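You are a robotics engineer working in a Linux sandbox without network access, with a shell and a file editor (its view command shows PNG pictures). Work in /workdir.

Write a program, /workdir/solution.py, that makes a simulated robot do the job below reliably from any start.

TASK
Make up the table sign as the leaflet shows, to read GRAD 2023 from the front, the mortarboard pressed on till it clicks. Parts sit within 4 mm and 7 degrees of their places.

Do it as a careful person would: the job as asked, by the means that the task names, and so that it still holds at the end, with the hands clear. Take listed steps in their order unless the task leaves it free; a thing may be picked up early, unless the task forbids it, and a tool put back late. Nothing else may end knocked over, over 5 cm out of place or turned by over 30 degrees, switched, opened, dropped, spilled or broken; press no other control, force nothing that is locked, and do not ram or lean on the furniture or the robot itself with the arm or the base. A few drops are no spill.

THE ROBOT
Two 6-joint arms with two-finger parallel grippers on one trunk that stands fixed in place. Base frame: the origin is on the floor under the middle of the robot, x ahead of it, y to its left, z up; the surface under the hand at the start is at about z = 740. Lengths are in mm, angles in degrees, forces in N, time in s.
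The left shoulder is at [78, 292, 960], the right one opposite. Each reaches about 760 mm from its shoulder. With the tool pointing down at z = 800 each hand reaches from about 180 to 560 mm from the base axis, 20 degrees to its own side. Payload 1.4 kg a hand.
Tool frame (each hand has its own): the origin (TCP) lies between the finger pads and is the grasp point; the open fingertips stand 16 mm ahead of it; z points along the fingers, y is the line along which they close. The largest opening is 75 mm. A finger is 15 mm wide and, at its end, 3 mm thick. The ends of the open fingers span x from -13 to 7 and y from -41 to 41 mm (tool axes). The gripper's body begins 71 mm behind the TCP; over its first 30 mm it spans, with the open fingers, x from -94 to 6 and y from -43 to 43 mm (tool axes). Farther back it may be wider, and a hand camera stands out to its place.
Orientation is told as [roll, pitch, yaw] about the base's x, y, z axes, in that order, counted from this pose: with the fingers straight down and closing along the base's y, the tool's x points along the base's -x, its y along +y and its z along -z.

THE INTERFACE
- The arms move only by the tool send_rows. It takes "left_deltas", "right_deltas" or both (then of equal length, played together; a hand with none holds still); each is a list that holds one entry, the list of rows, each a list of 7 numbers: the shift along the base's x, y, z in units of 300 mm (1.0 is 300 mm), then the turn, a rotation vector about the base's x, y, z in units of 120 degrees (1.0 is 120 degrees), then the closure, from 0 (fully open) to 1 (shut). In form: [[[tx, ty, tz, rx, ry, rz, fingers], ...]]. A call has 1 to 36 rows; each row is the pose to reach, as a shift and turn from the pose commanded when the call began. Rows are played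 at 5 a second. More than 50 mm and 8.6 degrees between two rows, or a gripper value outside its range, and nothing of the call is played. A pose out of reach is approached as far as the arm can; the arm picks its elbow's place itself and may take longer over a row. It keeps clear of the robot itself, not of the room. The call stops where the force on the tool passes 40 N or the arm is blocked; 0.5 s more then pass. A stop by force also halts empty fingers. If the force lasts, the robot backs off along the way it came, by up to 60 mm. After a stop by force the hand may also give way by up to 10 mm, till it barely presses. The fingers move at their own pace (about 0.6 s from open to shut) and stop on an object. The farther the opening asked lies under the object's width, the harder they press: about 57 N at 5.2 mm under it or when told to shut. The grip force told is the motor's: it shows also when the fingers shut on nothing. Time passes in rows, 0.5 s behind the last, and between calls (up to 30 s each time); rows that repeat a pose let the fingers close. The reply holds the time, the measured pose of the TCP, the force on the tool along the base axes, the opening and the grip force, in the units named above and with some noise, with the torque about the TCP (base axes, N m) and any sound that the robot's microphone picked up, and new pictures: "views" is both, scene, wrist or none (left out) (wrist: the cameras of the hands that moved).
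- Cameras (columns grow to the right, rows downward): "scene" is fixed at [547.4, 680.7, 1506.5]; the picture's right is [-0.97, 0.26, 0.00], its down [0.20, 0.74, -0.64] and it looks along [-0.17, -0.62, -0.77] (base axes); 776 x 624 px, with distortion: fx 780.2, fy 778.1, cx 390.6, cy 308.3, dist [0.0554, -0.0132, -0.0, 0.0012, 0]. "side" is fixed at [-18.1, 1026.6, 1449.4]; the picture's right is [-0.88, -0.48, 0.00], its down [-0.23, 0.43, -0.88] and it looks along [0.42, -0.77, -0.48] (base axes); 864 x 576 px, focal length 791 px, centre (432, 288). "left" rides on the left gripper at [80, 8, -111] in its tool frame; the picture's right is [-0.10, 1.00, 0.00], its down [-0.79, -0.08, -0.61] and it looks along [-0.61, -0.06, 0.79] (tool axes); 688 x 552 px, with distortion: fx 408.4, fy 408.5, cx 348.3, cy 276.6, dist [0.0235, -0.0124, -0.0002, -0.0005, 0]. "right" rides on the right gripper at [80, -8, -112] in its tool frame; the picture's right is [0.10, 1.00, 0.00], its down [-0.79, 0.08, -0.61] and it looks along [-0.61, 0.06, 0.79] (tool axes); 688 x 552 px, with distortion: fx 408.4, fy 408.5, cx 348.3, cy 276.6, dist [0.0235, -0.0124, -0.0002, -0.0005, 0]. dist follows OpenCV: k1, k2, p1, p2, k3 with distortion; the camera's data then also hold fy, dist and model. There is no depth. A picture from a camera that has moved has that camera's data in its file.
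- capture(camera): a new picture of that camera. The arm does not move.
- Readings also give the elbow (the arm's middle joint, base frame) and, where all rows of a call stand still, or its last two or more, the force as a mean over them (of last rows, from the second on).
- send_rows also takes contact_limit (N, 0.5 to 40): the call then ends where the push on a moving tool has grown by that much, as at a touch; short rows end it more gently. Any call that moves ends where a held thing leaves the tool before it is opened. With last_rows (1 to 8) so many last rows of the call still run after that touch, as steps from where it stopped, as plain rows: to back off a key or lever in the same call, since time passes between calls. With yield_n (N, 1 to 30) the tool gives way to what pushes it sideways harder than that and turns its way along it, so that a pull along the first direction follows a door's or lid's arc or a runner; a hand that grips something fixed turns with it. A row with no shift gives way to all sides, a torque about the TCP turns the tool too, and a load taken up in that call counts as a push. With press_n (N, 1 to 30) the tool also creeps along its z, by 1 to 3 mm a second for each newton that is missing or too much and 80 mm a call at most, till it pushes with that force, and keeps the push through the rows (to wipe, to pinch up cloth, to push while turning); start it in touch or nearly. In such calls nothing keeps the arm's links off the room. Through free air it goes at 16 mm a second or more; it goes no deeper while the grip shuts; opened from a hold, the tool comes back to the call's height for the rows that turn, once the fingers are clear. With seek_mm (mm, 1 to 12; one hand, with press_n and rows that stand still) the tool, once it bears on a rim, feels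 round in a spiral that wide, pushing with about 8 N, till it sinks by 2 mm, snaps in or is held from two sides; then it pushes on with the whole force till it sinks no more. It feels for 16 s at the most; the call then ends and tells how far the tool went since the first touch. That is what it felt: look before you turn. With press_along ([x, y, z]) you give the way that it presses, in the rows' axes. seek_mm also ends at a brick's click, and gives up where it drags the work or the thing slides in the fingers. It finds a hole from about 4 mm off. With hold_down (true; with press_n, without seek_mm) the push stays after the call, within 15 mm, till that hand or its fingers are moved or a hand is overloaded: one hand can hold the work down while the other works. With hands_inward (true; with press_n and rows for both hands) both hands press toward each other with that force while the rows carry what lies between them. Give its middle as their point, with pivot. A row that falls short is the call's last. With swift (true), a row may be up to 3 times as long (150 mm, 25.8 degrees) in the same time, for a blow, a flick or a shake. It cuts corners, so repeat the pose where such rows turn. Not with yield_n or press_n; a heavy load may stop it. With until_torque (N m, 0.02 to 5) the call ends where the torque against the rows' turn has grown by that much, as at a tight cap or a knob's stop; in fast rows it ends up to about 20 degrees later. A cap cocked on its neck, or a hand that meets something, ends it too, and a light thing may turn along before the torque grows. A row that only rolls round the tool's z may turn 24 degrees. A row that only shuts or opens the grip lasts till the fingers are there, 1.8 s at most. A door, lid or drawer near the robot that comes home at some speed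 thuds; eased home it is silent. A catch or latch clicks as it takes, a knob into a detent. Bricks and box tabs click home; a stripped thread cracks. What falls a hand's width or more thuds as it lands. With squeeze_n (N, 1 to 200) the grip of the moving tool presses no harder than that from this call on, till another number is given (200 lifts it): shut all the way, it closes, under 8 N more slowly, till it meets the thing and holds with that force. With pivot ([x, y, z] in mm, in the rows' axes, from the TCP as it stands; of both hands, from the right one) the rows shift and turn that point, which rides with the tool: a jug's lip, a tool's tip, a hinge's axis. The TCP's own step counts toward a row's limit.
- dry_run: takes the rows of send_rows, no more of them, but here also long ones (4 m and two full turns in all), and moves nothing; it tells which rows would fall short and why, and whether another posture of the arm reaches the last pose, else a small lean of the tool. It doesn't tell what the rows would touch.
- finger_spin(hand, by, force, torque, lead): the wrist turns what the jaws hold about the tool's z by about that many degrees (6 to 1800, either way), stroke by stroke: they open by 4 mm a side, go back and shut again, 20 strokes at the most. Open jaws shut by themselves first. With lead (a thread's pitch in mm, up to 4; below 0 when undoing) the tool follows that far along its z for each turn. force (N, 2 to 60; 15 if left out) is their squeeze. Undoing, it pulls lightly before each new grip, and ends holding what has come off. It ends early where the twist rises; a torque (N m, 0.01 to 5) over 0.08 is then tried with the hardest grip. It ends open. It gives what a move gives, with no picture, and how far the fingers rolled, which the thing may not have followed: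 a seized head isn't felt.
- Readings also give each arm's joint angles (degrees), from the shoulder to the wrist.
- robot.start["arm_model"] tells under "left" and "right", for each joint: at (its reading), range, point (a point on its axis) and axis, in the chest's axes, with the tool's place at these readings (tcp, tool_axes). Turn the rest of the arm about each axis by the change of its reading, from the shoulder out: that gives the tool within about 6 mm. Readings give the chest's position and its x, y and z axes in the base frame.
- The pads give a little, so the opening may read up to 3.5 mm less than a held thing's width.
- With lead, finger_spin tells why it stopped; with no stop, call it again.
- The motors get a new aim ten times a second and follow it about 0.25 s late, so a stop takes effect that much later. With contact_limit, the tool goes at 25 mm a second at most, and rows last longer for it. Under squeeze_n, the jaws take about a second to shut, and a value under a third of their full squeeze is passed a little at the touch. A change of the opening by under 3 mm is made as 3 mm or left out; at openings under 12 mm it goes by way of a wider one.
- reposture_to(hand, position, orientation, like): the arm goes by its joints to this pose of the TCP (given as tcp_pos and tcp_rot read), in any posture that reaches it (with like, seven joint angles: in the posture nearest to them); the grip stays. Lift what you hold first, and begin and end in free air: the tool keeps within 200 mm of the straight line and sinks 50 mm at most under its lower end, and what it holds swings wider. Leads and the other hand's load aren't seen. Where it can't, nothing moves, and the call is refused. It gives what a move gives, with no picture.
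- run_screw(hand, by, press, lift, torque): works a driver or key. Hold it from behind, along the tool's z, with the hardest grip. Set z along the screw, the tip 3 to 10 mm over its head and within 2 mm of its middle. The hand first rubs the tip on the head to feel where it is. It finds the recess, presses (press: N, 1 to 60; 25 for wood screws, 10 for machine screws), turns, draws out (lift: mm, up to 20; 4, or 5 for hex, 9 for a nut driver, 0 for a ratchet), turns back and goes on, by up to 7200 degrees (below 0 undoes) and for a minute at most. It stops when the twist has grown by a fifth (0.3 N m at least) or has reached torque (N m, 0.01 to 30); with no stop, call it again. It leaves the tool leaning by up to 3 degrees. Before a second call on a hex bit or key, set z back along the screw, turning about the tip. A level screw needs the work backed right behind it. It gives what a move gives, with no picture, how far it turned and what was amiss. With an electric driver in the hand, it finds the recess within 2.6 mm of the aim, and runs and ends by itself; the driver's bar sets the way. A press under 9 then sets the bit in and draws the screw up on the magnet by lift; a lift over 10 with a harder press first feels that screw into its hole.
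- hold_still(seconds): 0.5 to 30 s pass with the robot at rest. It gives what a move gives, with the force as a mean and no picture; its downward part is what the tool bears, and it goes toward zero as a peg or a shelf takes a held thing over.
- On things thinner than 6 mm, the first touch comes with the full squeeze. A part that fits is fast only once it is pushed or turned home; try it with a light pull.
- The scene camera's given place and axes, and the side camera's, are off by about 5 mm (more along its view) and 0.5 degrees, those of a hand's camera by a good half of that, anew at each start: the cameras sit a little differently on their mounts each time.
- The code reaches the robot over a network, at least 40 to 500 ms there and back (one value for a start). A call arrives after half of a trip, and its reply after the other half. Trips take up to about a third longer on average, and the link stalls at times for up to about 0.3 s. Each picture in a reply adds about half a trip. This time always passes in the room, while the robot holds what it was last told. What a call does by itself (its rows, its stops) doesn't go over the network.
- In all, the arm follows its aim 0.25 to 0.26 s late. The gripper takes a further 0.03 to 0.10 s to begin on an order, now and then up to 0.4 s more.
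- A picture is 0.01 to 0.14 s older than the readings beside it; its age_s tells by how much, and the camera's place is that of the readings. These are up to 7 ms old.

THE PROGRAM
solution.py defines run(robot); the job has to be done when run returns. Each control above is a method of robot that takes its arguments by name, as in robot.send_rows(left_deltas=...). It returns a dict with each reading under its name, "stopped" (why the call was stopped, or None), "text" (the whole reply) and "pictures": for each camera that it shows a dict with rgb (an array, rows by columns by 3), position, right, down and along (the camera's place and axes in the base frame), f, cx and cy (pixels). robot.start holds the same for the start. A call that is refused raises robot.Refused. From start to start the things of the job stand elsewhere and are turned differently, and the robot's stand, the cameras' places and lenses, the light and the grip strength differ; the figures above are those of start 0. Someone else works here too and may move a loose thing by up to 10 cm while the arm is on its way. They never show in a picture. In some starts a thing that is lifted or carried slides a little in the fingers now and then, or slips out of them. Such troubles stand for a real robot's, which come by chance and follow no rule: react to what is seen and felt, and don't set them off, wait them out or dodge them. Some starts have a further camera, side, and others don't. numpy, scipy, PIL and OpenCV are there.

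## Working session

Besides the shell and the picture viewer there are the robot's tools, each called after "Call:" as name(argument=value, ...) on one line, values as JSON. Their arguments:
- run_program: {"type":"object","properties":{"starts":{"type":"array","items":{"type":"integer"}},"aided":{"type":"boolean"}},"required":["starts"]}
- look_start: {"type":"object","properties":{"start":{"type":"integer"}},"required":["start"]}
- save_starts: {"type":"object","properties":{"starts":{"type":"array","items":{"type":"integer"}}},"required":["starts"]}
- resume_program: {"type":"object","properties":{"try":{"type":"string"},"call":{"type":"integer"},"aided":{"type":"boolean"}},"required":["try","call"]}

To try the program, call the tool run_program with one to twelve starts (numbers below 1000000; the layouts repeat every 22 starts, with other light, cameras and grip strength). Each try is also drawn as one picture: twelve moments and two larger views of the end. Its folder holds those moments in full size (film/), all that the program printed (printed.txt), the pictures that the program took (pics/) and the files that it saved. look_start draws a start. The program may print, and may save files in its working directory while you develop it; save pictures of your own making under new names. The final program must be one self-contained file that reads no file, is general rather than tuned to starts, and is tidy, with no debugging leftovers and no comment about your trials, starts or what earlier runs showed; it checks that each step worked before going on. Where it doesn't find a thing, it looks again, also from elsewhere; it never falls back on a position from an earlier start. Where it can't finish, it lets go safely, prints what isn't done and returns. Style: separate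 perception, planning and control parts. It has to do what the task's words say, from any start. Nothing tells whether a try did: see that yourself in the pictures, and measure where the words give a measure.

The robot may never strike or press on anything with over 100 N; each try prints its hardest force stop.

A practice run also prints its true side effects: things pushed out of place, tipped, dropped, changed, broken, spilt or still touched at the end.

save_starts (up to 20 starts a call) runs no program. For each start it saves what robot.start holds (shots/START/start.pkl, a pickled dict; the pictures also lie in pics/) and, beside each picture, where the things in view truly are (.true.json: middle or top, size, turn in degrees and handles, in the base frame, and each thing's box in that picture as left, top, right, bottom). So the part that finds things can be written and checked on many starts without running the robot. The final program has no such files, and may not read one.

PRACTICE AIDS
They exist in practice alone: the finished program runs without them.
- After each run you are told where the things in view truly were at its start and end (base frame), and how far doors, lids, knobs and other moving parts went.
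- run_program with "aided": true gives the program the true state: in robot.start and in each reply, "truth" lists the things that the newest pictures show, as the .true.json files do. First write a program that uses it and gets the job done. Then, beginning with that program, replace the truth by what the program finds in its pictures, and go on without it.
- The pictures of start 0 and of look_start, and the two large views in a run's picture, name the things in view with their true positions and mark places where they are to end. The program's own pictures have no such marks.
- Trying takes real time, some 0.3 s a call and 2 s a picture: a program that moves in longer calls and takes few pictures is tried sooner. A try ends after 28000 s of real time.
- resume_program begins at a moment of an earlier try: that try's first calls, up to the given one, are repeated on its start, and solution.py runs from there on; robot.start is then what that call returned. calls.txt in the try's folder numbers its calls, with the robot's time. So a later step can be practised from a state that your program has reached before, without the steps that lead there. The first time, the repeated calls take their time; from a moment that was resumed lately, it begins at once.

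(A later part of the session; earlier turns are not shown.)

```bash
cd /workdir && ls dev; cat dev/t_own2.py; cat /tmp/v1.py /tmp/v2.py; cat dev/hooks.py; cat dev/lib.py
```

```text
arm.pkl
build.py
ed.py
ex_guard.py
exlib.py
explore.py
find.txt
fit_arm.py
fit_cap.py
fit_glyph.py
fit_grip.py
fit_plinth.py
fitcore.py
guard_rows.pkl
hooks.py
ins.py
kin.py
lg.sh
lib.py
m.png
m2.png
mont.py
mounts.pkl
reg_arm.py
reg_fr.py
sheet0.png
sheet1.png
sm.py
t1.py
t2.py
t3.py
t4.py
t5.py
t6.py
t7.py
t_47.py
t_63.py
t_64.py
t_afresh.py
t_bias.py
t_bias2.py
t_bias3.py
t_cal.py
t_cam.py
t_find.py
t_first.py
t_guard.py
t_guard2.py
t_guard3.py
t_j.py
t_lag.py
t_lag2.py
t_leaf.py
t_leaf2.py
t_map.py
t_oor.py
t_own.py
t_own2.py
t_piv.py
t_plan.py
t_small.py
t_stiff.py
t_view.py
tab.py
x_ins.py
exec(open('/workdir/dev/lib.py').read())
data=pickle.load(open('/tmp/own.pkl','rb'))
if len(sys.argv)>1: exec(open(sys.argv[1]).read())
rng=np.random.default_rng(0);res=[]
for n,d in enumerate(data):
    pic=Picture.__new__(Picture);pic.__dict__.update(d['pic']);shape=shape_of(d['kind'])
    screens=[(shape_of(k),T) for k,T in d['others']];T0=d['T'];cam=d['cam'];ax=in_axes(inverse(cam))
    if abs(unit(apply(T0,shape.centre))@T0[:3,1])>0.3: continue
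    base=fit_shape(pic,shape,T0,d['cov']+ax@variances((.3,.3,.3,.2,.5,.2))@ax.T,screens,rng)
    if base is None: continue
    slide=shift(rng.normal(0,1.5),0,rng.normal(0,1.5))@rot_y(rng.normal(0,4))
    local=slide@d['local'];T=inverse(cam)@local
    narrow=fit_shape(pic,shape,T,d['cov']+ax@variances((.3,.3,.3,.2,.5,.2))@ax.T,screens,rng)
    A=ax@lever(local[:3,3])
    wide=[fit_shape(pic,shape,T,d['cov']+A@variances((2.5,.3,2.5,.3,5,.3))@A.T,screens,rng) for _ in range(3)]
    wide=[f for f in wide if f]
    if not wide or narrow is None: continue
    def err(f): return (inverse(T0)@f.pose)[0,3]
    b=max(wide,key=lambda f:f.score)
    res.append((n,base.score,err(base),(inverse(T0)@T)[0,3],narrow.score,err(narrow),wide[0].score,err(wide[0]),b.score,err(b)))
r=np.array(res);np.save('/tmp/own_res.npy',r)
print(len(r),'base score',np.percentile(r[:,1],[2,10,50,90]),'base err',np.percentile(abs(r[:,2]),[50,90,98]))
big=abs(r[:,3])>2.5;print('slid: narrow score',np.percentile(r[big,4],[10,50,90,98]),'narrow wrong&>0.55',np.mean((abs(r[big,5])>2)&(r[big,4]>0.55)))
for i,name in((6,'wide1'),(8,'wide3')):
    bad=abs(r[:,i+1])>2;print(name,'err',np.percentile(abs(r[:,i+1]),[50,75,90,98]),'bad',bad.mean(),'bad score-base',np.percentile((r[:,i]-r[:,1])[bad],[10,50,90,100]),'good score-narrow',np.percentile((r[:,i]-r[:,4])[big&~bad],[2,10,50]))
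print([(int(x[0]),data[int(x[0])]['kind'],round(x[1],2),round(x[8],2),round(x[9],1)) for x in r.tolist() if abs(x[9])>2])
GR=float(sys.argv[2]);DL=float(sys.argv[3])
def visible_outline(picture, shape, T, screens):
    points, tangents, index = along_lines(picture, shape.edges[:, :6].reshape(-1, 2, 3), T, 3.0)
    edges = shape.edges[index]
    first, second, kind, rounding = edges[:, 6:9], edges[:, 9:12], edges[:, 12], edges[:, 13:]
    view = unit(inverse(T)[:3, 3] - points)
    facing = np.stack([(first * view).sum(1), (second * view).sum(1)]) > 0
    inner, rim = facing.all(0), facing.any(0) & ~facing.all(0)
    keep = np.select([kind == FOLD, kind == SMOOTH], [inner, rim], inner | rim)
    keep &= picture.shows(apply(T, points))
    seen = apply(T, points[keep])
    keep[keep] = ~(hidden(seen, [(shape, T)], -0.3) | hidden(seen, screens, 1.5))
    bisector, outward = unit(first + second), unit(np.cross(tangents, view))
    outward *= np.sign((outward * bisector).sum(1, keepdims=True)) * rim[:, None]
    crowded = keep & (abs(view[:, 1]) < GR) & (abs(tangents[:, 1]) < 0.5)
    beyond = (points + DL * outward - 100 * view)[crowded]
    keep[crowded] = rim[crowded] & ~hidden(apply(T, beyond), [(shape, T)], 0.0)
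    axis = (first + second) / np.maximum(1 + (first * second).sum(1, keepdims=True), 0.3)
    points = points + rounding * (np.where(rim[:, None], outward, bisector) - axis)
    return Outline(points[keep], tangents[keep], outward[keep])
exec(open('/tmp/v1.py').read())
import inspect
src=open('/workdir/src/d_vision.py').read();a=src.index('def fine_fit');b=src.index('def fit_shape')
exec(src[a:b].replace("score = np.mean((weights > 0) & (abs(offsets - slopes @ step) < 0.8))","""ok = (weights > 0) & (abs(offsets - slopes @ step) < 0.8)
    score = np.linalg.eigvals(np.linalg.solve(normals.T @ normals + np.eye(2), normals[ok].T @ normals[ok])).real.min()"""))


# ---- DEV HOOKS
import time as _time, pickle as _pickle, traceback as _tb
np.set_printoptions(precision=1,suppress=True,linewidth=250)
_KIND={'sign plinth':'plinth','mortarboard':'cap','g-shaped letter':'G','r-shaped letter':'R','a-shaped letter':'A','d-shaped letter':'D','two-shaped numeral':'2','zero-shaped numeral':'0','three-shaped numeral':'3'}
_S={'n':0,'pic':0,'clock':0,'moves':[],'calls':0}
_log=open('log.txt','w')
def _p(*a): print(f"[{_S['calls']} {_S['clock']:.0f}]",*a,file=_log,flush=True)
def _draw(world,pic,scale=1.25,gamma=0.7):
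    im=(255*(pic.rgb[...,::-1]/255.)**gamma).astype(np.uint8)
    im=cv2.resize(im,None,fx=scale,fy=scale,interpolation=cv2.INTER_CUBIC)
    back=inverse(world.cameras[pic.camera].pose)
    for t in world.things:
        if not t.known: continue
        T=back@t.pose;o=visible_outline(pic,t.shape,T,world._screens(pic,[t]))
        if len(o.points)==0: continue
        px,n,_=project_outline(pic,o,T);off,w=nearest_edges(pic,px,n,1.5)
        for p,ok in zip(px[::2],((w>0)&(abs(off)<0.8))[::2]): cv2.circle(im,tuple(np.round(((p+0.5)*scale-0.5)*16).astype(int)),10,(0,255,0) if ok else (0,0,255),-1,cv2.LINE_AA,4)
    return im[::-1,::-1] if pic.camera in HANDS else im
def _wrap(cls,name,post=None,pre=None):
    f=getattr(cls,name)
    def g(self,*a,**k):
        c=pre(self,*a,**k) if pre else None
        r=f(self,*a,**k)
        if post: post(self,r,c,*a,**k)
        return r
    setattr(cls,name,g)
def _rel(w,t):
    if not t.known: return '?'
    if t is w.plinth or t.parent is None: return f"{t.middle}@{heading(t.pose[:,0]):.0f}"
    T=inverse(w.plinth.pose)@t.pose if w.plinth.known else t.pose
    s=min((s for k,s in SEATS if k==t.kind),key=lambda s:apart(s,T)[0]);d=difference(T,s)
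    return f"seat{d}" if np.linalg.norm(d[:3])<70 else f"held{difference(t.local,_S.get('l0',t.local))}"
def _obs(w,r,c,pic,first=()):
    _S['pic']+=1
    lost=[t.kind for t in w.things if c[0][t] and not t.known];new=[t.kind for t in w.things if not c[0][t] and t.known]
    _p('   pic',_S['pic'],pic.camera,' '.join(f"{t.kind[:2]}{'*' if t in first else ''}:{s:.2f}" for t,s in r.items()),'| MISS' if any(t not in r for t in first) else '',('LOST',lost) if lost else '',('NEW',new) if new else '',' '.join(t.kind+_rel(w,t) for t in first if t is not w.plinth or len(first)==1),f"{_time.process_time()-c[1]:.1f}s")
    if DRAW: cv2.imwrite(f"o{_S['pic']:03d}_{pic.camera}.jpg",_draw(w,pic),[1,80])
_wrap(World,'observe',_obs,lambda w,*a,**k:({t:t.known for t in w.things},_time.process_time()))
_wrap(Arm,'take',lambda a,r,c,reply:setattr(a,'force',np.array(reply[a.hand+'_force'])))
_wrap(World,'attach',lambda w,r,c,part,*a:_S.update(l0=part.local))
_wrap(World,'confirm',lambda w,r,c,pic,t:_p('   confirm',t.kind,r))
def _gl(rig,r,c,hand,T,*a,**k):
    arm=rig.arms[hand];_p('   glide',hand[0],f"{apart(c,T)[0]:.1f} err",difference(arm.pose,T),'F',arm.force,'w',arm.opening)
_wrap(Rig,'glide',_gl,lambda rig,hand,*a,**k:rig.arms[hand].pose)
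_wrap(Rig,'travel',lambda rig,r,c,hand,q,*a:_p('   travel',hand[0],q.round(),'err',(rig.arms[hand].q-q).round(2).tolist(),rig.arms[hand].pose[:3,3]))
_wrap(Rig,'grip',lambda rig,r,c,hand,w:_p('   grip',hand[0],w,rig.arms[hand].opening,r,'moved',difference(rig.arms[hand].pose,c)),lambda rig,hand,w:rig.arms[hand].pose)
_wrap(Rig,'press',lambda rig,r,c,hand,*a,**k:_p('   press',hand[0],a,k,'moved',difference(rig.arms[hand].pose,c),'F',rig.arms[hand].force),lambda rig,hand,*a,**k:rig.arms[hand].pose)
_wrap(Rig,'wiggle',lambda rig,r,c,hand,*a,**k:_p('   wiggle',hand[0],'moved',difference(rig.arms[hand].pose,c),'F',rig.arms[hand].force),lambda rig,hand,*a,**k:rig.arms[hand].pose)
def _gname(g):
    L=g.local;p=apply(L,9*Z)
    return f"{'xyz'[np.argmax(abs(L[:3,1]))]}{p.round().astype(int).tolist()}z{L[:3,2].round(2).tolist()}c{np.sign(L[2,0]):+.0f}o{g.opening:.0f}"
def _nm(x):
    if isinstance(x,Thing): return x.kind
    if isinstance(x,Reach): return f"{x.hand} {_gname(x.grasp)} m{x.merit:.0f}"
    if isinstance(x,Handover): return f"{_gname(x.grasp)} m{x.merit:.0f}"
    if isinstance(x,Pull): return f'{x.way} {_nm(x.reach)}'
    if isinstance(x,Slide): return f"goal {x.goal[:2,3]}@{heading(x.goal[:,0]):.0f} clear {x.in_the_way} {x.reach and _nm(x.reach)}"
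    return str(x) if isinstance(x,(int,str)) else ''
for _n in JOBSTEPS:
    if hasattr(Job,_n): _wrap(Job,_n,None,lambda job,*a,_n=_n,**k:_p(_n.upper(),*map(_nm,a)))
_wrap(Planner,'slide',lambda pl,r,c,*a,**k:_p('SLIDE',r and _nm(r)))
_wrap(Planner,'pull',lambda pl,r,c,*a,**k:_p('PULLPLAN',r and _nm(r)))
_wrap(World,'find_leaflet',lambda w,r,c,*a:_p('leaflet',w.leaflet.known and (w.leaflet.pose[:2,3],heading(w.leaflet.pose[:,0]))))
class _Robot:
    def __init__(s,robot): s.r=robot;s.start=robot.start;s.Refused=robot.Refused
    def __getattr__(s,name):
        def f(**k):
            if _S['calls']>globals().get('CALL_CAP',1000) or _time.process_time()>globals().get('CPU_CAP',420): raise KeyboardInterrupt('dev cap')
            r=getattr(s.r,name)(**k);_S['calls']+=1;_S['clock']=r.get('clock',_S['clock'])
            extra=[l for l in r.get('text','').split('\n') if l.split(':')[0] not in r or 'sound' in l]
            if name!='capture' and (r.get('stopped') or any(w in r['text'].lower() for w in ('sound','click','thud','short','felt','sank'))): _p('   !!',name,r.get('stopped'),[l for l in r['text'].split('\n') if not l.startswith(('left','right','chest','clock'))][:6])
            if name!='capture': _S['moves'].append((name,k,{a:b for a,b in r.items() if a not in('pictures','text')},dict(_S['job'].rig.aims) if 'job' in _S else None))
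            return r
        return f
_print=print
def print(*a,**k):
    _print(*a,**k)
    if 'file' not in k: _p('PRINT',*a)
    import sys
    if sys.exc_info()[0] not in (None,Trouble): _p(_tb.format_exc())
def _begin(job):
    _S.update(job=job)
_wrap(Job,'run',None,_begin)
_run=run
def run(robot):
    t0=_time.process_time()
    try: _run(_Robot(robot))
    except BaseException: _print(_tb.format_exc()[-600:]);_p(_tb.format_exc())
    _print(f"calls {_S['calls']} pics {_S['pic']} clock {_S['clock']:.0f} cpu {_time.process_time()-t0:.0f}")
    _pickle.dump(_S['moves'],open('moves.pkl','wb'))
def _owners(job):
    w=job.world;return list(w.arms.values())+w.things+[w.leaflet]+list(w.cameras.values())
def _snap(job,name):
    o=_owners(job);r=job.rig
    st=[{k:(o.index(v) if k=='parent' and v is not None else v) for k,v in x.__dict__.items() if k!='shape'} for x in o]
    _pickle.dump((st,job.world.filter.covariance,{k:getattr(r,k) for k in('aims','aim_is_exact','openings','widths','clicked')},job.grasp and tuple(job.grasp),list(job.world.cameras),_S['pic']),open(f"s{_S['calls']:04d}.pkl",'wb'))
for _n in ('advance','hand_over','seat','insert','pick','lay_down'): _wrap(Job,_n,None,lambda job,*a,_n=_n,**k:_snap(job,_n))
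if globals().get('SNAP'):
    import base64 as _b64,zlib as _z
    _init=Job.__init__
    def _restore(job,robot):
        st,cov,rig,grasp,cams,npic=_pickle.loads(_z.decompress(_b64.b64decode(SNAP)))
        robot.start=dict(robot.start,pictures={c:robot.r.capture(camera=c)['pictures'][c] for c in cams})
        global CAMERAS;keep=CAMERAS;CAMERAS=cams
        _init(job,robot);o=_owners(job);CAMERAS=keep
        for x,d in zip(o,st): x.__dict__.update({k:(o[v] if k=='parent' and v is not None else v) for k,v in d.items()})
        job.world.filter.covariance=cov;job.rig.__dict__.update(rig);job.grasp=grasp and Grasp(*grasp);_S.update(pic=npic,calls=SNAP_CALL+len(cams),job=job)
        job.start=dict(robot.start);job.world.find_leaflet=lambda *a:None
    Job.__init__=_restore
if globals().get('EXPERIMENT'): exec(EXPERIMENT)
import glob as _g,os as _o
_o.environ.setdefault('OPENBLAS_NUM_THREADS','1')
for _f in sorted(_g.glob('/workdir/src/*.py')): exec(compile(open(_f).read(),_f,'exec'))
import sys,pickle,json,time
sys.path.insert(0,'/workdir/dev')
from mont import mont
np.set_printoptions(precision=2,suppress=True,linewidth=220)
KIND={'sign plinth':'plinth','mortarboard':'cap','g-shaped letter':'G','r-shaped letter':'R','a-shaped letter':'A','d-shaped letter':'D','two-shaped numeral':'2','zero-shaped numeral':'0','three-shaped numeral':'3'}
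def true_things(s):
    out={}
    for f in _g.glob(f'/workdir/shots/{s}/pics/*.true.json'):
        for t in json.load(open(f))['things']:
            if t['name'] not in KIND: continue
            k=KIND[t['name']];sh=shape_of(k);x,y=t['centre'][:2];T=sh.resting(rot_z(t['yaw'])@sh.rests[0],x,y)
            if k=='cap': T=T@shift(0,2,0)
            out[k,x,y]=(k,T)
    return list(out.values())
def draw(world,pic,scale=1.5,gamma=0.7,seen=None):
    im=(255*(pic.rgb[...,::-1]/255.)**gamma).astype(np.uint8);im[pic.screen>0,2]//=2
    im=cv2.resize(im,None,fx=scale,fy=scale,interpolation=cv2.INTER_CUBIC)
    back=inverse(world.cameras[pic.camera].pose)
    def dot(p,c): cv2.circle(im,tuple(np.round(((p+0.5)*scale-0.5)*16).astype(int)),10,c,-1,cv2.LINE_AA,4)
    for t in world.things:
        if not t.known: continue
        T=back@t.pose;o=visible_outline(pic,t.shape,T,world._screens(pic,[t]))
        if len(o.points)==0: continue
        px,n,_=project_outline(pic,o,T);off,w=nearest_edges(pic,px,n,1.5)
        for p,ok in zip(px,(w>0)&(abs(off)<0.8)): dot(p,(0,255,0) if ok else (0,0,255))
    if world.leaflet.known:
        P=apply(back@world.leaflet.pose@rot_y(30),shell((0,-210,0),(0,210,297),6));P=P[pic.shows(P)]
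        L=apply(inverse(back@world.leaflet.pose@rot_y(30)),P);P=P[(abs(L[:,1])>209)|(L[:,2]<1)|(L[:,2]>296)]
        for p in pic.project(P): dot(p,(255,0,255))
    return im
def restore(run,call):
    """World and job state from a snapshot"""
    st,cov,rig,grasp,cams,npic=pickle.load(open(f'/workdir/runs/{run}/s{call:04d}.pkl','rb'))
    n=run.split('start')[1];n=n if _o.path.exists(f'/workdir/shots/{n}') else 0;s=pickle.load(open(f'/workdir/shots/{n}/start.pkl','rb'));s['pictures']={c:s['pictures'][c] for c in cams}
    global CAMERAS;keep=CAMERAS;CAMERAS=cams
    w=World(s);CAMERAS=keep;o=list(w.arms.values())+w.things+[w.leaflet]+list(w.cameras.values())
    for x,d in zip(o,st): x.__dict__.update({k:(o[v] if k=='parent' and v is not None else v) for k,v in d.items()})
    for t in w.things: t.handled=getattr(t,'tumbled',t.handled)
    w.filter.covariance=cov;w.grasp=grasp and Grasp(*grasp);return w
def picture_at(run,call,w):
    caps=[int(l.split()[0]) for l in open(f'/workdir/runs/{run}/calls.txt') if 'capture' in l]
    fs=sorted((f for f in _g.glob(f'/workdir/runs/{run}/pics/*.png') if '/000_' not in f),key=lambda f:int(f.split('/')[-1].split('_')[0]));assert len(fs)==len(caps),(len(fs),len(caps))
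    f=fs[caps.index(call)];cam=f.split('_')[-1][:-4]
    d=json.load(open(f[:-3]+'json'));d=d.get('camera',d) if isinstance(d.get('camera'),dict) else d;d['rgb']=cv2.imread(f)[...,::-1]
    return w.develop(cam,d)
def catch_up(run,w,call):
    """arm readings as they were at a call"""
    t=[float(l.split()[1]) for l in open(f'/workdir/runs/{run}/calls.txt') if l.split()[0]==str(call)][0]
    m=[r for n,k,r,a in pickle.load(open(f'/workdir/runs/{run}/moves.pkl','rb')) if r['clock']<=t+0.05]
    w.take(m[-1])
```

```bash
cd /workdir && ls runs | tail -14; python3 dev/sm.py 028; cat dev/build.py; cat dev/lg.sh; cat dev/ins.py; cat src/c_robot.py | sed -n 1,210p
```

```text
026_start209
027_start129
028_start210
028_start211
028_start212
028_start213
028_start214
028_start215
028_start216
028_start217
028_start218
028_start219
028_start220
028_start221
028_start210  slide rel(2) lay(2) G@70. R@116. A@169. D@211. 2@258. 0@300.w.w 2@355. 3@399. rel(cap) lay(cap) rel(cap) lay(cap) cap@467. <490:The sign is made up.>
028_start211  slide rel(2) lay(2) rel(cap) lay(cap) G@99. R@147. A@192.w D@239. <244:the D isn't where it should be> D@244.w. lost256['3'] 2@297. 0@345. 2@389. 3@431. cap@461. <485:The sign is made up.>
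028_start212  slide G@55. R@100. A@143. D@192. 2@235. 0@281.w 2@331. 3@373. rel(cap) lay(cap) cap@422. <446:The sign is made up.>
028_start213  slide rel(R) lay(R) rel(0) <26:the 0 isn't where it was> slide rel(0) lay(0) rel(2) lay(2) G@105. R@148. !!181 <181:the A slipped from the right hand> A@210. D@256. 2@301.w.w.w 0@364. 2@406. 3@449. cap@481. <507:The sign is made up.>
028_start214  slide rel(cap) lay(cap) G@71.w R@120. A@163.w D@206. 2@249. 0@299. 2@341.w. 3@397.w. cap@434. <457:The sign is made up.>
028_start215  slide G@146. R@240. A@332.w D@432. 2@527.w <601:the 0 isn't where it was> 0@629. 2@678. 3@725.w. <740:the 3 isn't where it should be> lay(3) 3@760.w. rel(cap) lay(cap) cap@815. <834:The sign is made up.>
028_start216  slide rel(R) lay(R) rel(2) lay(2) G@90. R@131. A@178. rel(D) lay(D) D@243. 2@289. 0@333. <369:the 2 has slid in the fingers> 2@383. 3@425.w. cap@468. <493:The sign is made up.>
028_start217  slide rel(2) lay(2) rel(cap) lay(cap) G@83. R@133. <139:the R isn't where it should be> R@139. A@185. D@234.w. lost253['3']w lost285['2'] rel(D) lost305['D'] <305:the D isn't where it was> <357:can't find the D> lost374['2'] lost411['D'] <411:the D isn't where it was> <471:can't find the D> rel(D) lost485['D'] <485:the D isn't where it was> lost500['D'] <500:the D isn't where it was> <552:can't find the D> <603:can't find the D> rel(D) lost629['D'] <629:the D isn't where it was> rel(D) lost652['D'] <652:the D isn't where it was> lost667['D'] <667:the D isn't where it was> <719:can't find the D> <770:can't find the D> <770:Not in place: D, 2, 0, 2, 3, cap>
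028_start218  slide G@55.w R@102. A@150. D@198. <204:the D isn't where it should be> D@204. <208:the D isn't where it should be> D@208.w.w.w.w.w 2@302. 0@345. 2@389. 3@432. rel(cap) lay(cap) cap@481. <507:The sign is made up.>
028_start219  slide rel(R) lay(R) rel(0) lay(0) rel(2) lay(2) rel(cap) lay(cap) G@122. R@164. A@207. D@249. 2@294. <325:no free route for the right arm> <327:no free route for the right arm> <329:no free route for the right arm> lay(0) 0@364. 2@413.w.w.w 3@480. cap@513.w <540:The sign is made up.>
028_start220  slide !!42 <42:the G slipped from the right hand> G@75. R@125. A@172. !!201 <201:the D slipped from the left hand> D@229. 2@274.w. 0@326.w. 2@377. 3@427.w rel(cap) lay(cap) cap@476. <499:The sign is made up.>
028_start221  slide <34:the G isn't where it was> !!50 <50:the G slipped from the right hand> G@82. R@127. A@173.w. D@226. lost243['2'] 2@275. 0@319. 2@367. <373:the 2 isn't where it should be> 2@373. 3@414. rel(cap) lay(cap) cap@465. <488:The sign is made up.>
"""build.py [d|x] [snap=RUN:CALL] [exp=FILE] [code lines...]"""
import glob,sys,base64,zlib
s=''.join(open(f).read() for f in sorted(glob.glob('/workdir/src/*.py')))
if len(sys.argv)>1:
    s+=f"\nDRAW={'d' in sys.argv[1]}\nJOBSTEPS='survey glance start_afresh come_down watch_face move_plinth relocate lay_down hand_over seat insert inspect give_up'.split()\n"
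    for a in sys.argv[2:]:
        if a.startswith('snap='):
            r,c=a[5:].split(':');s+=f"SNAP={base64.b64encode(zlib.compress(open(f'/workdir/runs/{r}/s{int(c):04d}.pkl','rb').read()))!r}\nSNAP_CALL={c}\n"
        elif a.startswith('exp='): s+=f"EXPERIMENT={open(a[4:]).read()!r}\n"
        else: s+=a+'\n'
    s+=open('/workdir/dev/hooks.py').read()
open('/workdir/solution.py','w').write(s);compile(s,'s','exec')
#!/bin/bash
# usage: lg.sh run from_call to_call
awk -v a=$2 -v b=$3 '{n=substr($1,2)+0} /^\[/ && n>=a && n<=b' /workdir/runs/$1/log.txt | sed -E 's/ (G|R|A|D|2|0|3|ca):0\.[0-9]+//g; s/ err \[[-0-9., ]+\] \[/ [/; s/  +/ /g; s/\[ /[/g' | grep -v 'travel . \[-20. -5' | cut -c1-${4:-170}
import glob,re,sys,numpy as np,collections
for d in sorted(sum((glob.glob(f'/workdir/runs/{r}_*') for r in sys.argv[1:]),[])):
    try: L=open(d+'/log.txt').read().split('\n')
    except: continue
    g=[l for l in L if 'SLIDE goal' in l];out=[];cur=None
    for i,l in enumerate(L):
        if ' SEAT ' in l: cur=[l.split()[3],None,0,0,None];out.append(cur)
        if cur and ' INSERT ' in l:
            cur[2]+=1
            if cur[1] is None:
                m=re.search(r'pic \d+ (\w)',L[i+1]);s=re.search(r'(?<!pl)\*:(0\.\d\d|1.00)',L[i+1]);cur[1]=m.group(1)+(s.group(1)[2:] if s else '--')
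        if cur and 'wiggle' in l: cur[3]+=1
    print(d[-12:],re.search(r'goal (.*?@-?\d+)',g[-1]).group(1) if g else '-',' '.join(f"{k}:{w}{'/%d%s'%(n,'w'*min(x,1)) if n>1 or x else ''}" for k,w,n,x,_ in out))


# ======================================================================================
# Models: the arms and their grippers
# ======================================================================================

DOWN = pose(np.diag([-1.0, 1.0, -1.0]))
FULL_OPENING = 75.0
JOINT_RANGE = np.array([(-148, 173), (-88, 118), (2, 175), (-88, 88), (2, 178), (-118, 118)], float)
PLAY = np.array([0.15, 0.05, 0, 0, 0, 0])
# How stiffly each joint follows its aim, in N m a radian.
STIFFNESS = np.array([80.0, 80.0, 80.0, 10.0, 10.0, 10.0])
UPPER_ARM, FOREARM, WRIST_LINK = 264.0, (245.0, 0.0, 60.0), 74.0
WRIST_TO_TOOL = np.array([44.0, 0.0, 166.3])

# A finger from its root to its tip: z, its thickness there, and the x of its back edge.
FINGER = np.array([(-66, 25, -94), (-53, 25, -94), (-40, 19.5, -60), (-28, 14.3, -42),
                   (-12, 7.4, -30), (3.5, 4.7, -19), (16, 2.5, -7)], float)
FINGER_FRONT = 7.0
PALM = ((-94, -43, -101), (6, 43, -66))
# The gripper's motor, the camera's stalk and the camera: two ends and a radius each.
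GRIPPER_RODS = [((-44, 0, -110), (-44, 0, -166), 32), ((-20, 0, -125), (85, 0, -122), 10),
                ((87, -8, -120), (87, 8, -120), 17)]
# The arm: the link frame, two ends in that frame and a radius for each rod.
ARM_RODS = [(0, (0, 0, 0), (0, 0, UPPER_ARM), 42), (1, (0, 0, -5), (20, 0, 50), 52),
            (1, (20, 0, 60), FOREARM, 36), (2, (0, 0, 0), (0, 0, -WRIST_LINK), 44),
            (2, (0, 0, -WRIST_LINK), (72, 0, -WRIST_LINK), 42)]


def link_frames(hand, q):
    """The poses of shoulder, elbow, forearm's end, wrist and tool at these joint angles."""
    s = side_of(hand)
    q = np.moveaxis(np.asarray(q, float), -1, 0)
    shoulder = shift(60, 300 * s, 960) @ rot_z(-s * q[0]) @ shift(20) @ rot_y(q[1])
    elbow = shoulder @ shift(z=UPPER_ARM) @ rot_y(q[2] - 90)
    end = elbow @ shift(*FOREARM) @ rot_y(q[3] - 90)
    wrist = end @ shift(z=-WRIST_LINK) @ rot_x(s * (q[4] - 90)) @ rot_z(s * q[5]) @ DOWN
    return np.stack([shoulder, elbow, end, wrist, wrist @ shift(*WRIST_TO_TOOL)])


def tool_pose(hand, q):
    return link_frames(hand, q)[-1]


def joint_angles(hand, T):
    """The joint angles, elbow up, for a tool pose or a stack of them; NaN where out of reach."""
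    s = side_of(hand)
    wrist = T[..., :3, 3] - T[..., :3, :3] @ WRIST_TO_TOOL - (60, 300 * s, 960)
    swing = np.arctan2(wrist[..., 1], wrist[..., 0]) / RAD
    M = rot_z(-swing) @ T @ DOWN
    pitch = np.arctan2(M[..., 0, 2], M[..., 2, 2])
    out = np.hypot(wrist[..., 0], wrist[..., 1]) - 20 + WRIST_LINK * np.sin(pitch)
    up = wrist[..., 2] + WRIST_LINK * np.cos(pitch)
    fore = np.linalg.norm(FOREARM)
    cosine = (out ** 2 + up ** 2 - UPPER_ARM ** 2 - fore ** 2) / (2 * UPPER_ARM * fore)
    bend = np.arccos(np.where(abs(cosine) <= 1, cosine, np.nan))
    lean = np.arctan2(out, up) - np.arctan2(fore * np.sin(bend), UPPER_ARM + fore * cosine)
    elbow = bend + np.arctan2(FOREARM[2], FOREARM[0])
    return np.stack([-s * swing, lean / RAD, elbow / RAD, wrap((pitch - lean - elbow) / RAD + 180),
                     90 - s * np.arcsin(np.clip(M[..., 1, 2], -1, 1)) / RAD,
                     s * np.arctan2(M[..., 1, 0], M[..., 1, 1]) / RAD], -1)


def joint_room(q):
    """How many degrees the joints are from their limits and from a straight elbow."""
    room = np.minimum(q - JOINT_RANGE[:, 0], JOINT_RANGE[:, 1] - q)
    room[..., 2] = np.minimum(room[..., 2], (q[..., 2] - 25) / 2)
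    room[..., 4] -= 15
    return np.nan_to_num(room.min(-1), nan=-90.0)


def tool_jacobian(hand, q):
    """The tool's step for one degree of each joint."""
    poses = tool_pose(hand, q + np.vstack([np.zeros(6), 0.01 * np.eye(6)]))
    return np.stack([difference(T, poses[0]) for T in poses[1:]], 1) / 0.01


def joint_leads(hand, q, point, force):
    """How far the soft joints have to aim beyond q to exert a force at a point of the tool."""
    levers = (lever(tool_pose(hand, q)[:3, :3] @ point) @ tool_jacobian(hand, q))[:3] / RAD / 1000
    return force @ levers / STIFFNESS / RAD


def gravity_levers(hand, q):
    """How far the gripper's weight rises with each joint, in units of 200 mm a radian."""
    moved = np.asarray(q)[..., None, :] + np.vstack([np.zeros(6), np.eye(6)])
    height = (tool_pose(hand, moved) @ (-40, 0, -110, 1))[..., 2]
    return (height[..., 1:] - height[..., :1]) / RAD / 200


def gripper_shape(opening):
    def distance(points):
        x, y, z = np.moveaxis(points, -1, 0)
        out = abs(y) - opening / 2
        thickness, back = (np.interp(z, FINGER[:, 0], FINGER[:, i]) for i in (1, 2))
        gaps = np.stack([np.maximum(-out, 0.92 * (out - thickness)),
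                         np.maximum(x - FINGER_FRONT, 0.7 * (back - x)),
                         np.maximum(z - FINGER[-1, 0], FINGER[0, 0] - z)], -1)
        fingers = np.linalg.norm(np.maximum(gaps, 0), axis=-1) + np.minimum(gaps.max(-1), 0)
        return np.minimum.reduce([fingers, box_distance(points, *PALM)]
                                 + [rod_distance(points, *rod) for rod in GRIPPER_RODS])

    return Shape((-94, -63, -200), (105, 63, 16), distance)


@functools.lru_cache(None)
def gripper_balls(opening):
    """Balls that cover a gripper, as rows of centre and radius; the fingers' come first."""
    balls = []
    for z in (16, 10, 3.5, -4, -12, -20, -28, -40, -53, -66):
        thickness, back = (np.interp(z, FINGER[:, 0], FINGER[:, i]) for i in (1, 2))
        for x in lattice([back], [FINGER_FRONT], 12 if z > -30 else 25)[:, 0]:
            balls += [(x, sign * (opening / 2 + out), z, 0)
                      for sign in (-1, 1) for out in (0, thickness)]
    balls += [(*point, 0) for point in shell(*PALM, 26)]
    for start, end, radius in GRIPPER_RODS:
        count = int(np.linalg.norm(np.subtract(end, start)) / radius) + 2
        balls += [(*point, radius) for point in np.linspace(start, end, count)]
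    return np.array(balls, float)


def finger_outline(hand, opening):
    """The straight pieces of the fingers' outline as their own camera sees it."""
    half, front = opening / 2, 6.6
    lines = []
    for sign, root in ((-1, [(25.1, -53.4), (25.1, -61.5)]), (1, [(21.6, -46)])):
        outer = [(front, sign * (half + out), z) for out, z in [(2.5, 16), (7.4, -11.7)] + root]
        inner = [(x, sign * (half + 0.7), z) for x, z in ((-6.5, 17.3), (-19, 3.5), (-38.6, -28))]
        lines += list(zip(outer, outer[1:])) + list(zip(inner, inner[1:]))
    lines.append(((front - 2, -half - 25.1, -61.5), (front - 25, -half - 25.1, -61.5)))
    lines.append(((front, half - 30, -63.4), (front, half - 12, -63.4)))
    return np.array(lines) * (1, side_of(hand), 1)


def gripper_screens(hand, opening):
    """Sets of points whose convex hulls hide what the gripper hides from its own camera."""
    half = opening / 2
    screens = [shell((-94, -46, -85), (8, 46, -67), 20),
               shell((-30, half - 38, -72), (7, half + 26, -63), 20)]
    for sign in (-1, 1):
        for pair in zip(FINGER, FINGER[1:]):
            screens.append([(x, sign * (half + out), z) for z, thickness, back in pair
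                            for x in (FINGER_FRONT, back) for out in (0, thickness)])
    return [np.array(screen) * (1, side_of(hand), 1) for screen in screens]


class Arm:
    """An arm's last readings, and what is known of the way they differ from the truth."""

    def __init__(self, hand):
        self.hand = hand
        self.offsets = np.zeros(6)
        self.flex = np.array([0, -0.22, -0.07, -0.7, -1.05, 0])
        self.base = shift(450, 0, TABLE_Z)
        self.wander = np.zeros(6)
        self.play = np.zeros(6)
        self.q = self.read = self.opening = None

    def take(self, reply):
        turned = Rotation.from_euler("xyz", reply[self.hand + "_tcp_rot"], degrees=True)
        self.read = pose(turned.as_matrix(), reply[self.hand + "_tcp_pos"]) @ DOWN
        told = np.delete(reply[self.hand + "_joint angles"], 2)
        exact = joint_angles(self.hand, self.read)
        q = exact if np.all(abs(exact - told) < 1) else told
        if self.q is not None:
            self.play = np.clip(self.play - (q - self.q), -PLAY, PLAY)
        self.q = q
        self.opening = reply[self.hand + "_width"]

    @property
    def stand(self):
        return self.base @ shift(-450, 0, -TABLE_Z)

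    def slack(self, q):
        return self.offsets + self.flex * gravity_levers(self.hand, q)

    def frames(self, q):
        """The true link frames at these joint readings."""
        return self.stand @ link_frames(self.hand, q + self.slack(q))

    def angles(self, T):
        """The joint readings at which the tool truly has this pose, or these poses."""
        q = joint_angles(self.hand, inverse(self.stand) @ T)
        return q - self.slack(q - self.offsets)

    @property
    def pose(self):
        """The true pose of the tool now."""
        true = self.stand @ tool_pose(self.hand, self.q + self.slack(self.q) + self.play)
        return nudged(true @ inverse(tool_pose(self.hand, self.q)) @ self.read, self.wander)

    def bodies(self, q=None):
        """The gripper and the links as shapes with their poses, now or at some joint readings."""
        frames = self.frames(self.q if q is None else q)
        rods = [(apply(frames[link], np.array(ends)), radius) for link, *ends, radius in ARM_RODS]
        ends = np.vstack([ends for ends, _ in rods])

        def distance(points):
            return np.minimum.reduce([rod_distance(points, *ends, radius) for ends, radius in rods])

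        return [(gripper_shape(self.opening), self.pose if q is None else frames[-1]),
                (Shape(ends.min(0) - 52, ends.max(0) + 52, distance), np.eye(4))]
```

```bash
cd /workdir && d=$(ls -d runs/028*217); grep -n "SEAT D\|PRINT" $d/log.txt | head -20; awk '/SEAT D/{f=1} f' $d/log.txt | head -45 | cut -c1-220; d=$(ls -d runs/028*218); echo; awk '/PICK D/{f=1} f' $d/log.txt | head -75 | cut -c1-220
```

```text
161:[139 255] PRINT Trouble: the R isn't where it should be
267:[234 413] SEAT D 3
354:[305 590] PRINT Trouble: the D isn't where it was
420:[357 705] PRINT Trouble: can't find the D
489:[411 836] PRINT Trouble: the D isn't where it was
566:[471 988] PRINT Trouble: can't find the D
587:[485 1022] PRINT Trouble: the D isn't where it was
607:[500 1060] PRINT Trouble: the D isn't where it was
674:[552 1184] PRINT Trouble: can't find the D
739:[603 1300] PRINT Trouble: can't find the D
775:[629 1360] PRINT Trouble: the D isn't where it was
808:[652 1424] PRINT Trouble: the D isn't where it was
828:[667 1463] PRINT Trouble: the D isn't where it was
894:[719 1589] PRINT Trouble: can't find the D
960:[770 1717] PRINT Trouble: can't find the D
962:[770 1717] PRINT Not in place: D, 2, 0, 2, 3, cap
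[234 413] SEAT D 3
[235 419]    travel l [-20.  -5. 100.  78.  90. -20.] err [0.26, -0.5, -0.32, 0.51, 0.23, 0.21] [ 272.6  396.7 1024.4]
[237 429]    travel r [ 55.  31.  76.  57.  75. -39.] err [-0.1, 0.13, -0.14, 0.27, 0.18, 0.14] [296.8  71.8 924.1]
[238 429]    pic 94 right pl*:0.83 D*:0.67 0:0.75    Dseat[-2.6 -2.4 43.3  0.2  0.4 -0.6] 0.2s
[238 429] WATCH_FACE left D
[239 433]    travel l [-14.   1. 108.  75.  48. -58.] err [0.02, 0.06, -0.05, -0.17, 0.3, 0.13] [311.3 279.8 979.2]
[239 433] INSERT D 3  
[240 433]    pic 95 left pl*:0.61 ca:0.60 | MISS   Dseat[-2.7 -2.1 42.7  0.2  0.4 -0.6] 0.5s
[241 433]    pic 96 right pl*:0.92 D*:0.66 0:0.76    Dseat[-2.6 -1.9 42.5  0.2  0.5 -0.7] 0.1s
[242 436]    glide r 21.7 err [-0.2 -0.4  0.8 -0.1  0.   0.1] F [-0.7  0.4 -0.2] w 15.2
[243 436]    pic 97 right pl*:0.94 D*:0.55 0:0.75    Dseat[-0.4  0.2 21.3  0.   0.2 -0. ] 0.1s
[244 437]    glide r 2.8 err [-0.5 -0.6 -0.9 -0.4  0.2  0.2] F [ 0.  -1.1  1. ] w 15.2
[245 439]    glide r 1.2 err [-0.4 -0.4 -3.3 -0.2  0.1  0.2] F [ 0.6  1.3 -0.1] w 15.2
[246 440]    glide r 3.3 err [-0.9 -1.2 -1.8 -0.3  0.3 -0. ] F [ 0.7 -0.6 -2.2] w 15.2
[247 442]    glide r 2.4 err [ 1.1  0.1  1.9  0.1 -0.3 -0.4] F [ 0.   1.5 -2.6] w 15.2
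[248 443]    glide r 2.2 err [ 0.9  1.   2.   0.3 -0.2 -0. ] F [0.1 0.2 1.3] w 15.2
[249 444]    glide r 2.4 err [-1.3 -2.  -1.9 -0.3  0.3  0.2] F [1.1 0.  0.2] w 15.2
[250 446]    glide r 10.9 err [-1.3 -1.6  8.1 -0.4 -0.  -0.1] F [-0.2  0.3  6.5] w 15.2
[251 451]    wiggle r moved [ 2.   5.1 -3.   1.1 -0.6  0. ] F [0.2 0.1 3.6]
[252 453]    glide r 12.4 err [-1.9 -0.2 -2.5 -0.5  0.2  0.3] F [ 0.7  0.3 -1.8] w 15.2
[252 453] INSERT D 3  
[253 453]    pic 98 left pl*:0.69 D*:0.68 ca:0.66  ('LOST', ['3'])  Dseat[-3.3  3.4 22.9  0.2  4.7  0.3] 1.1s
[254 453]    pic 99 right pl*:0.89 0:0.75 | MISS   Dseat[-3.4  2.8 22.8  0.1  4.5  0.3] 0.2s
[255 456]    glide r 4.1 err [-0.9  0.6  1.2 -0.4  0.3 -0. ] F [2.4 2.2 0.3] w 15.2
[256 456]    pic 100 right pl*:0.95 0:0.75 | MISS   Dseat[ 0.5  0.7 22.5  0.2  0.3 -0.1] 0.4s
[257 458]    glide r 4.2 err [ 0.1 -0.8  2.2  0.4 -0.2  0. ] F [ 3.3  5.2 -0.6] w 15.2
[258 460]    glide r 14.7 err [ 0.5 -0.5  9.3  0.3 -0.1 -0.1] F [1.3 1.  5.3] w 15.2
[259 465]    wiggle r moved [ 0.9  8.2 -5.9  1.5 -0.1 -0.1] F [-0.3  0.8  1.9]
[260 467]    glide r 13.0 err [ 1.3  7.2  9.2  1.7 -0.4  0.1] F [0.9 2.5 6.1] w 15.5
[262 471]    glide r 55.0 err [ 0.1 -0.1 -1.7 -0.2 -0.1  0. ] F [-0.6  0.4 -2.2] w 30.4
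[263 471]    pic 101 left pl*:0.63 ca:0.68 | MISS   Dseat[ 0.  0.  0.  0.  0. -0.] 1.1s
[264 471]    pic 102 right 0:0.75 2:0.83 | MISS   Dseat[ 0.  0.  0.  0.  0. -0.] 0.2s
[264 471] INSPECT D
[265 478]    travel r [-20.  -5. 100.  78.  90. -20.] err [-0.1, -0.35, -0.13, 0.05, -0.1, -0.34] [ 275.7 -397.2 1020.9]
[265 478] WATCH_FACE left D
[266 481]    travel l [ 31.  17.  93.  68.  60. -88.] err [-0.32, -0.14, 0.22, -0.08, -0.09, -0.32] [346.6  78.5 949.3]
[267 481]    pic 103 left pl*:0.62 2:0.66 | MISS  ('NEW', ['3']) Dseat[ 0.  0.  0. -0. -0.  0.] 0.7s
[268 487]    travel l [-20.  -5. 100.  78.  90. -20.] err [-0.0, -0.35, 0.25, -0.11, 0.21, -0.16] [ 272.7  398.1 1021.4]
[268 487] WATCH_FACE right D
[269 492]    travel r [ 39.  23.  89.  48.  53. -90.] err [-0.31, -0.19, 0.2, 0.26, -0.09, -0.28] [370.1  33.6 948.4]
[270 492]    pic 104 right pl*:0.76 0:0.71 2:0.80 | MISS   Dseat[ 0.  0.  0. -0.  0.  0.] 0.3s
[270 492] SURVEY
[271 498]    travel r [-20.  -5. 100.  78.  90. -20.] err [0.16, -0.46, 0.15, 0.03, 0.12, 0.11] [ 275.  -396.1 1020.2]
[272 498]    pic 105 scene 0:0.75 pl:0.82 2:0.79 ca:0.76 3:0.66     1.0s
[273 498]    pic 106 left 2:0.80 0:0.71     0.1s
```

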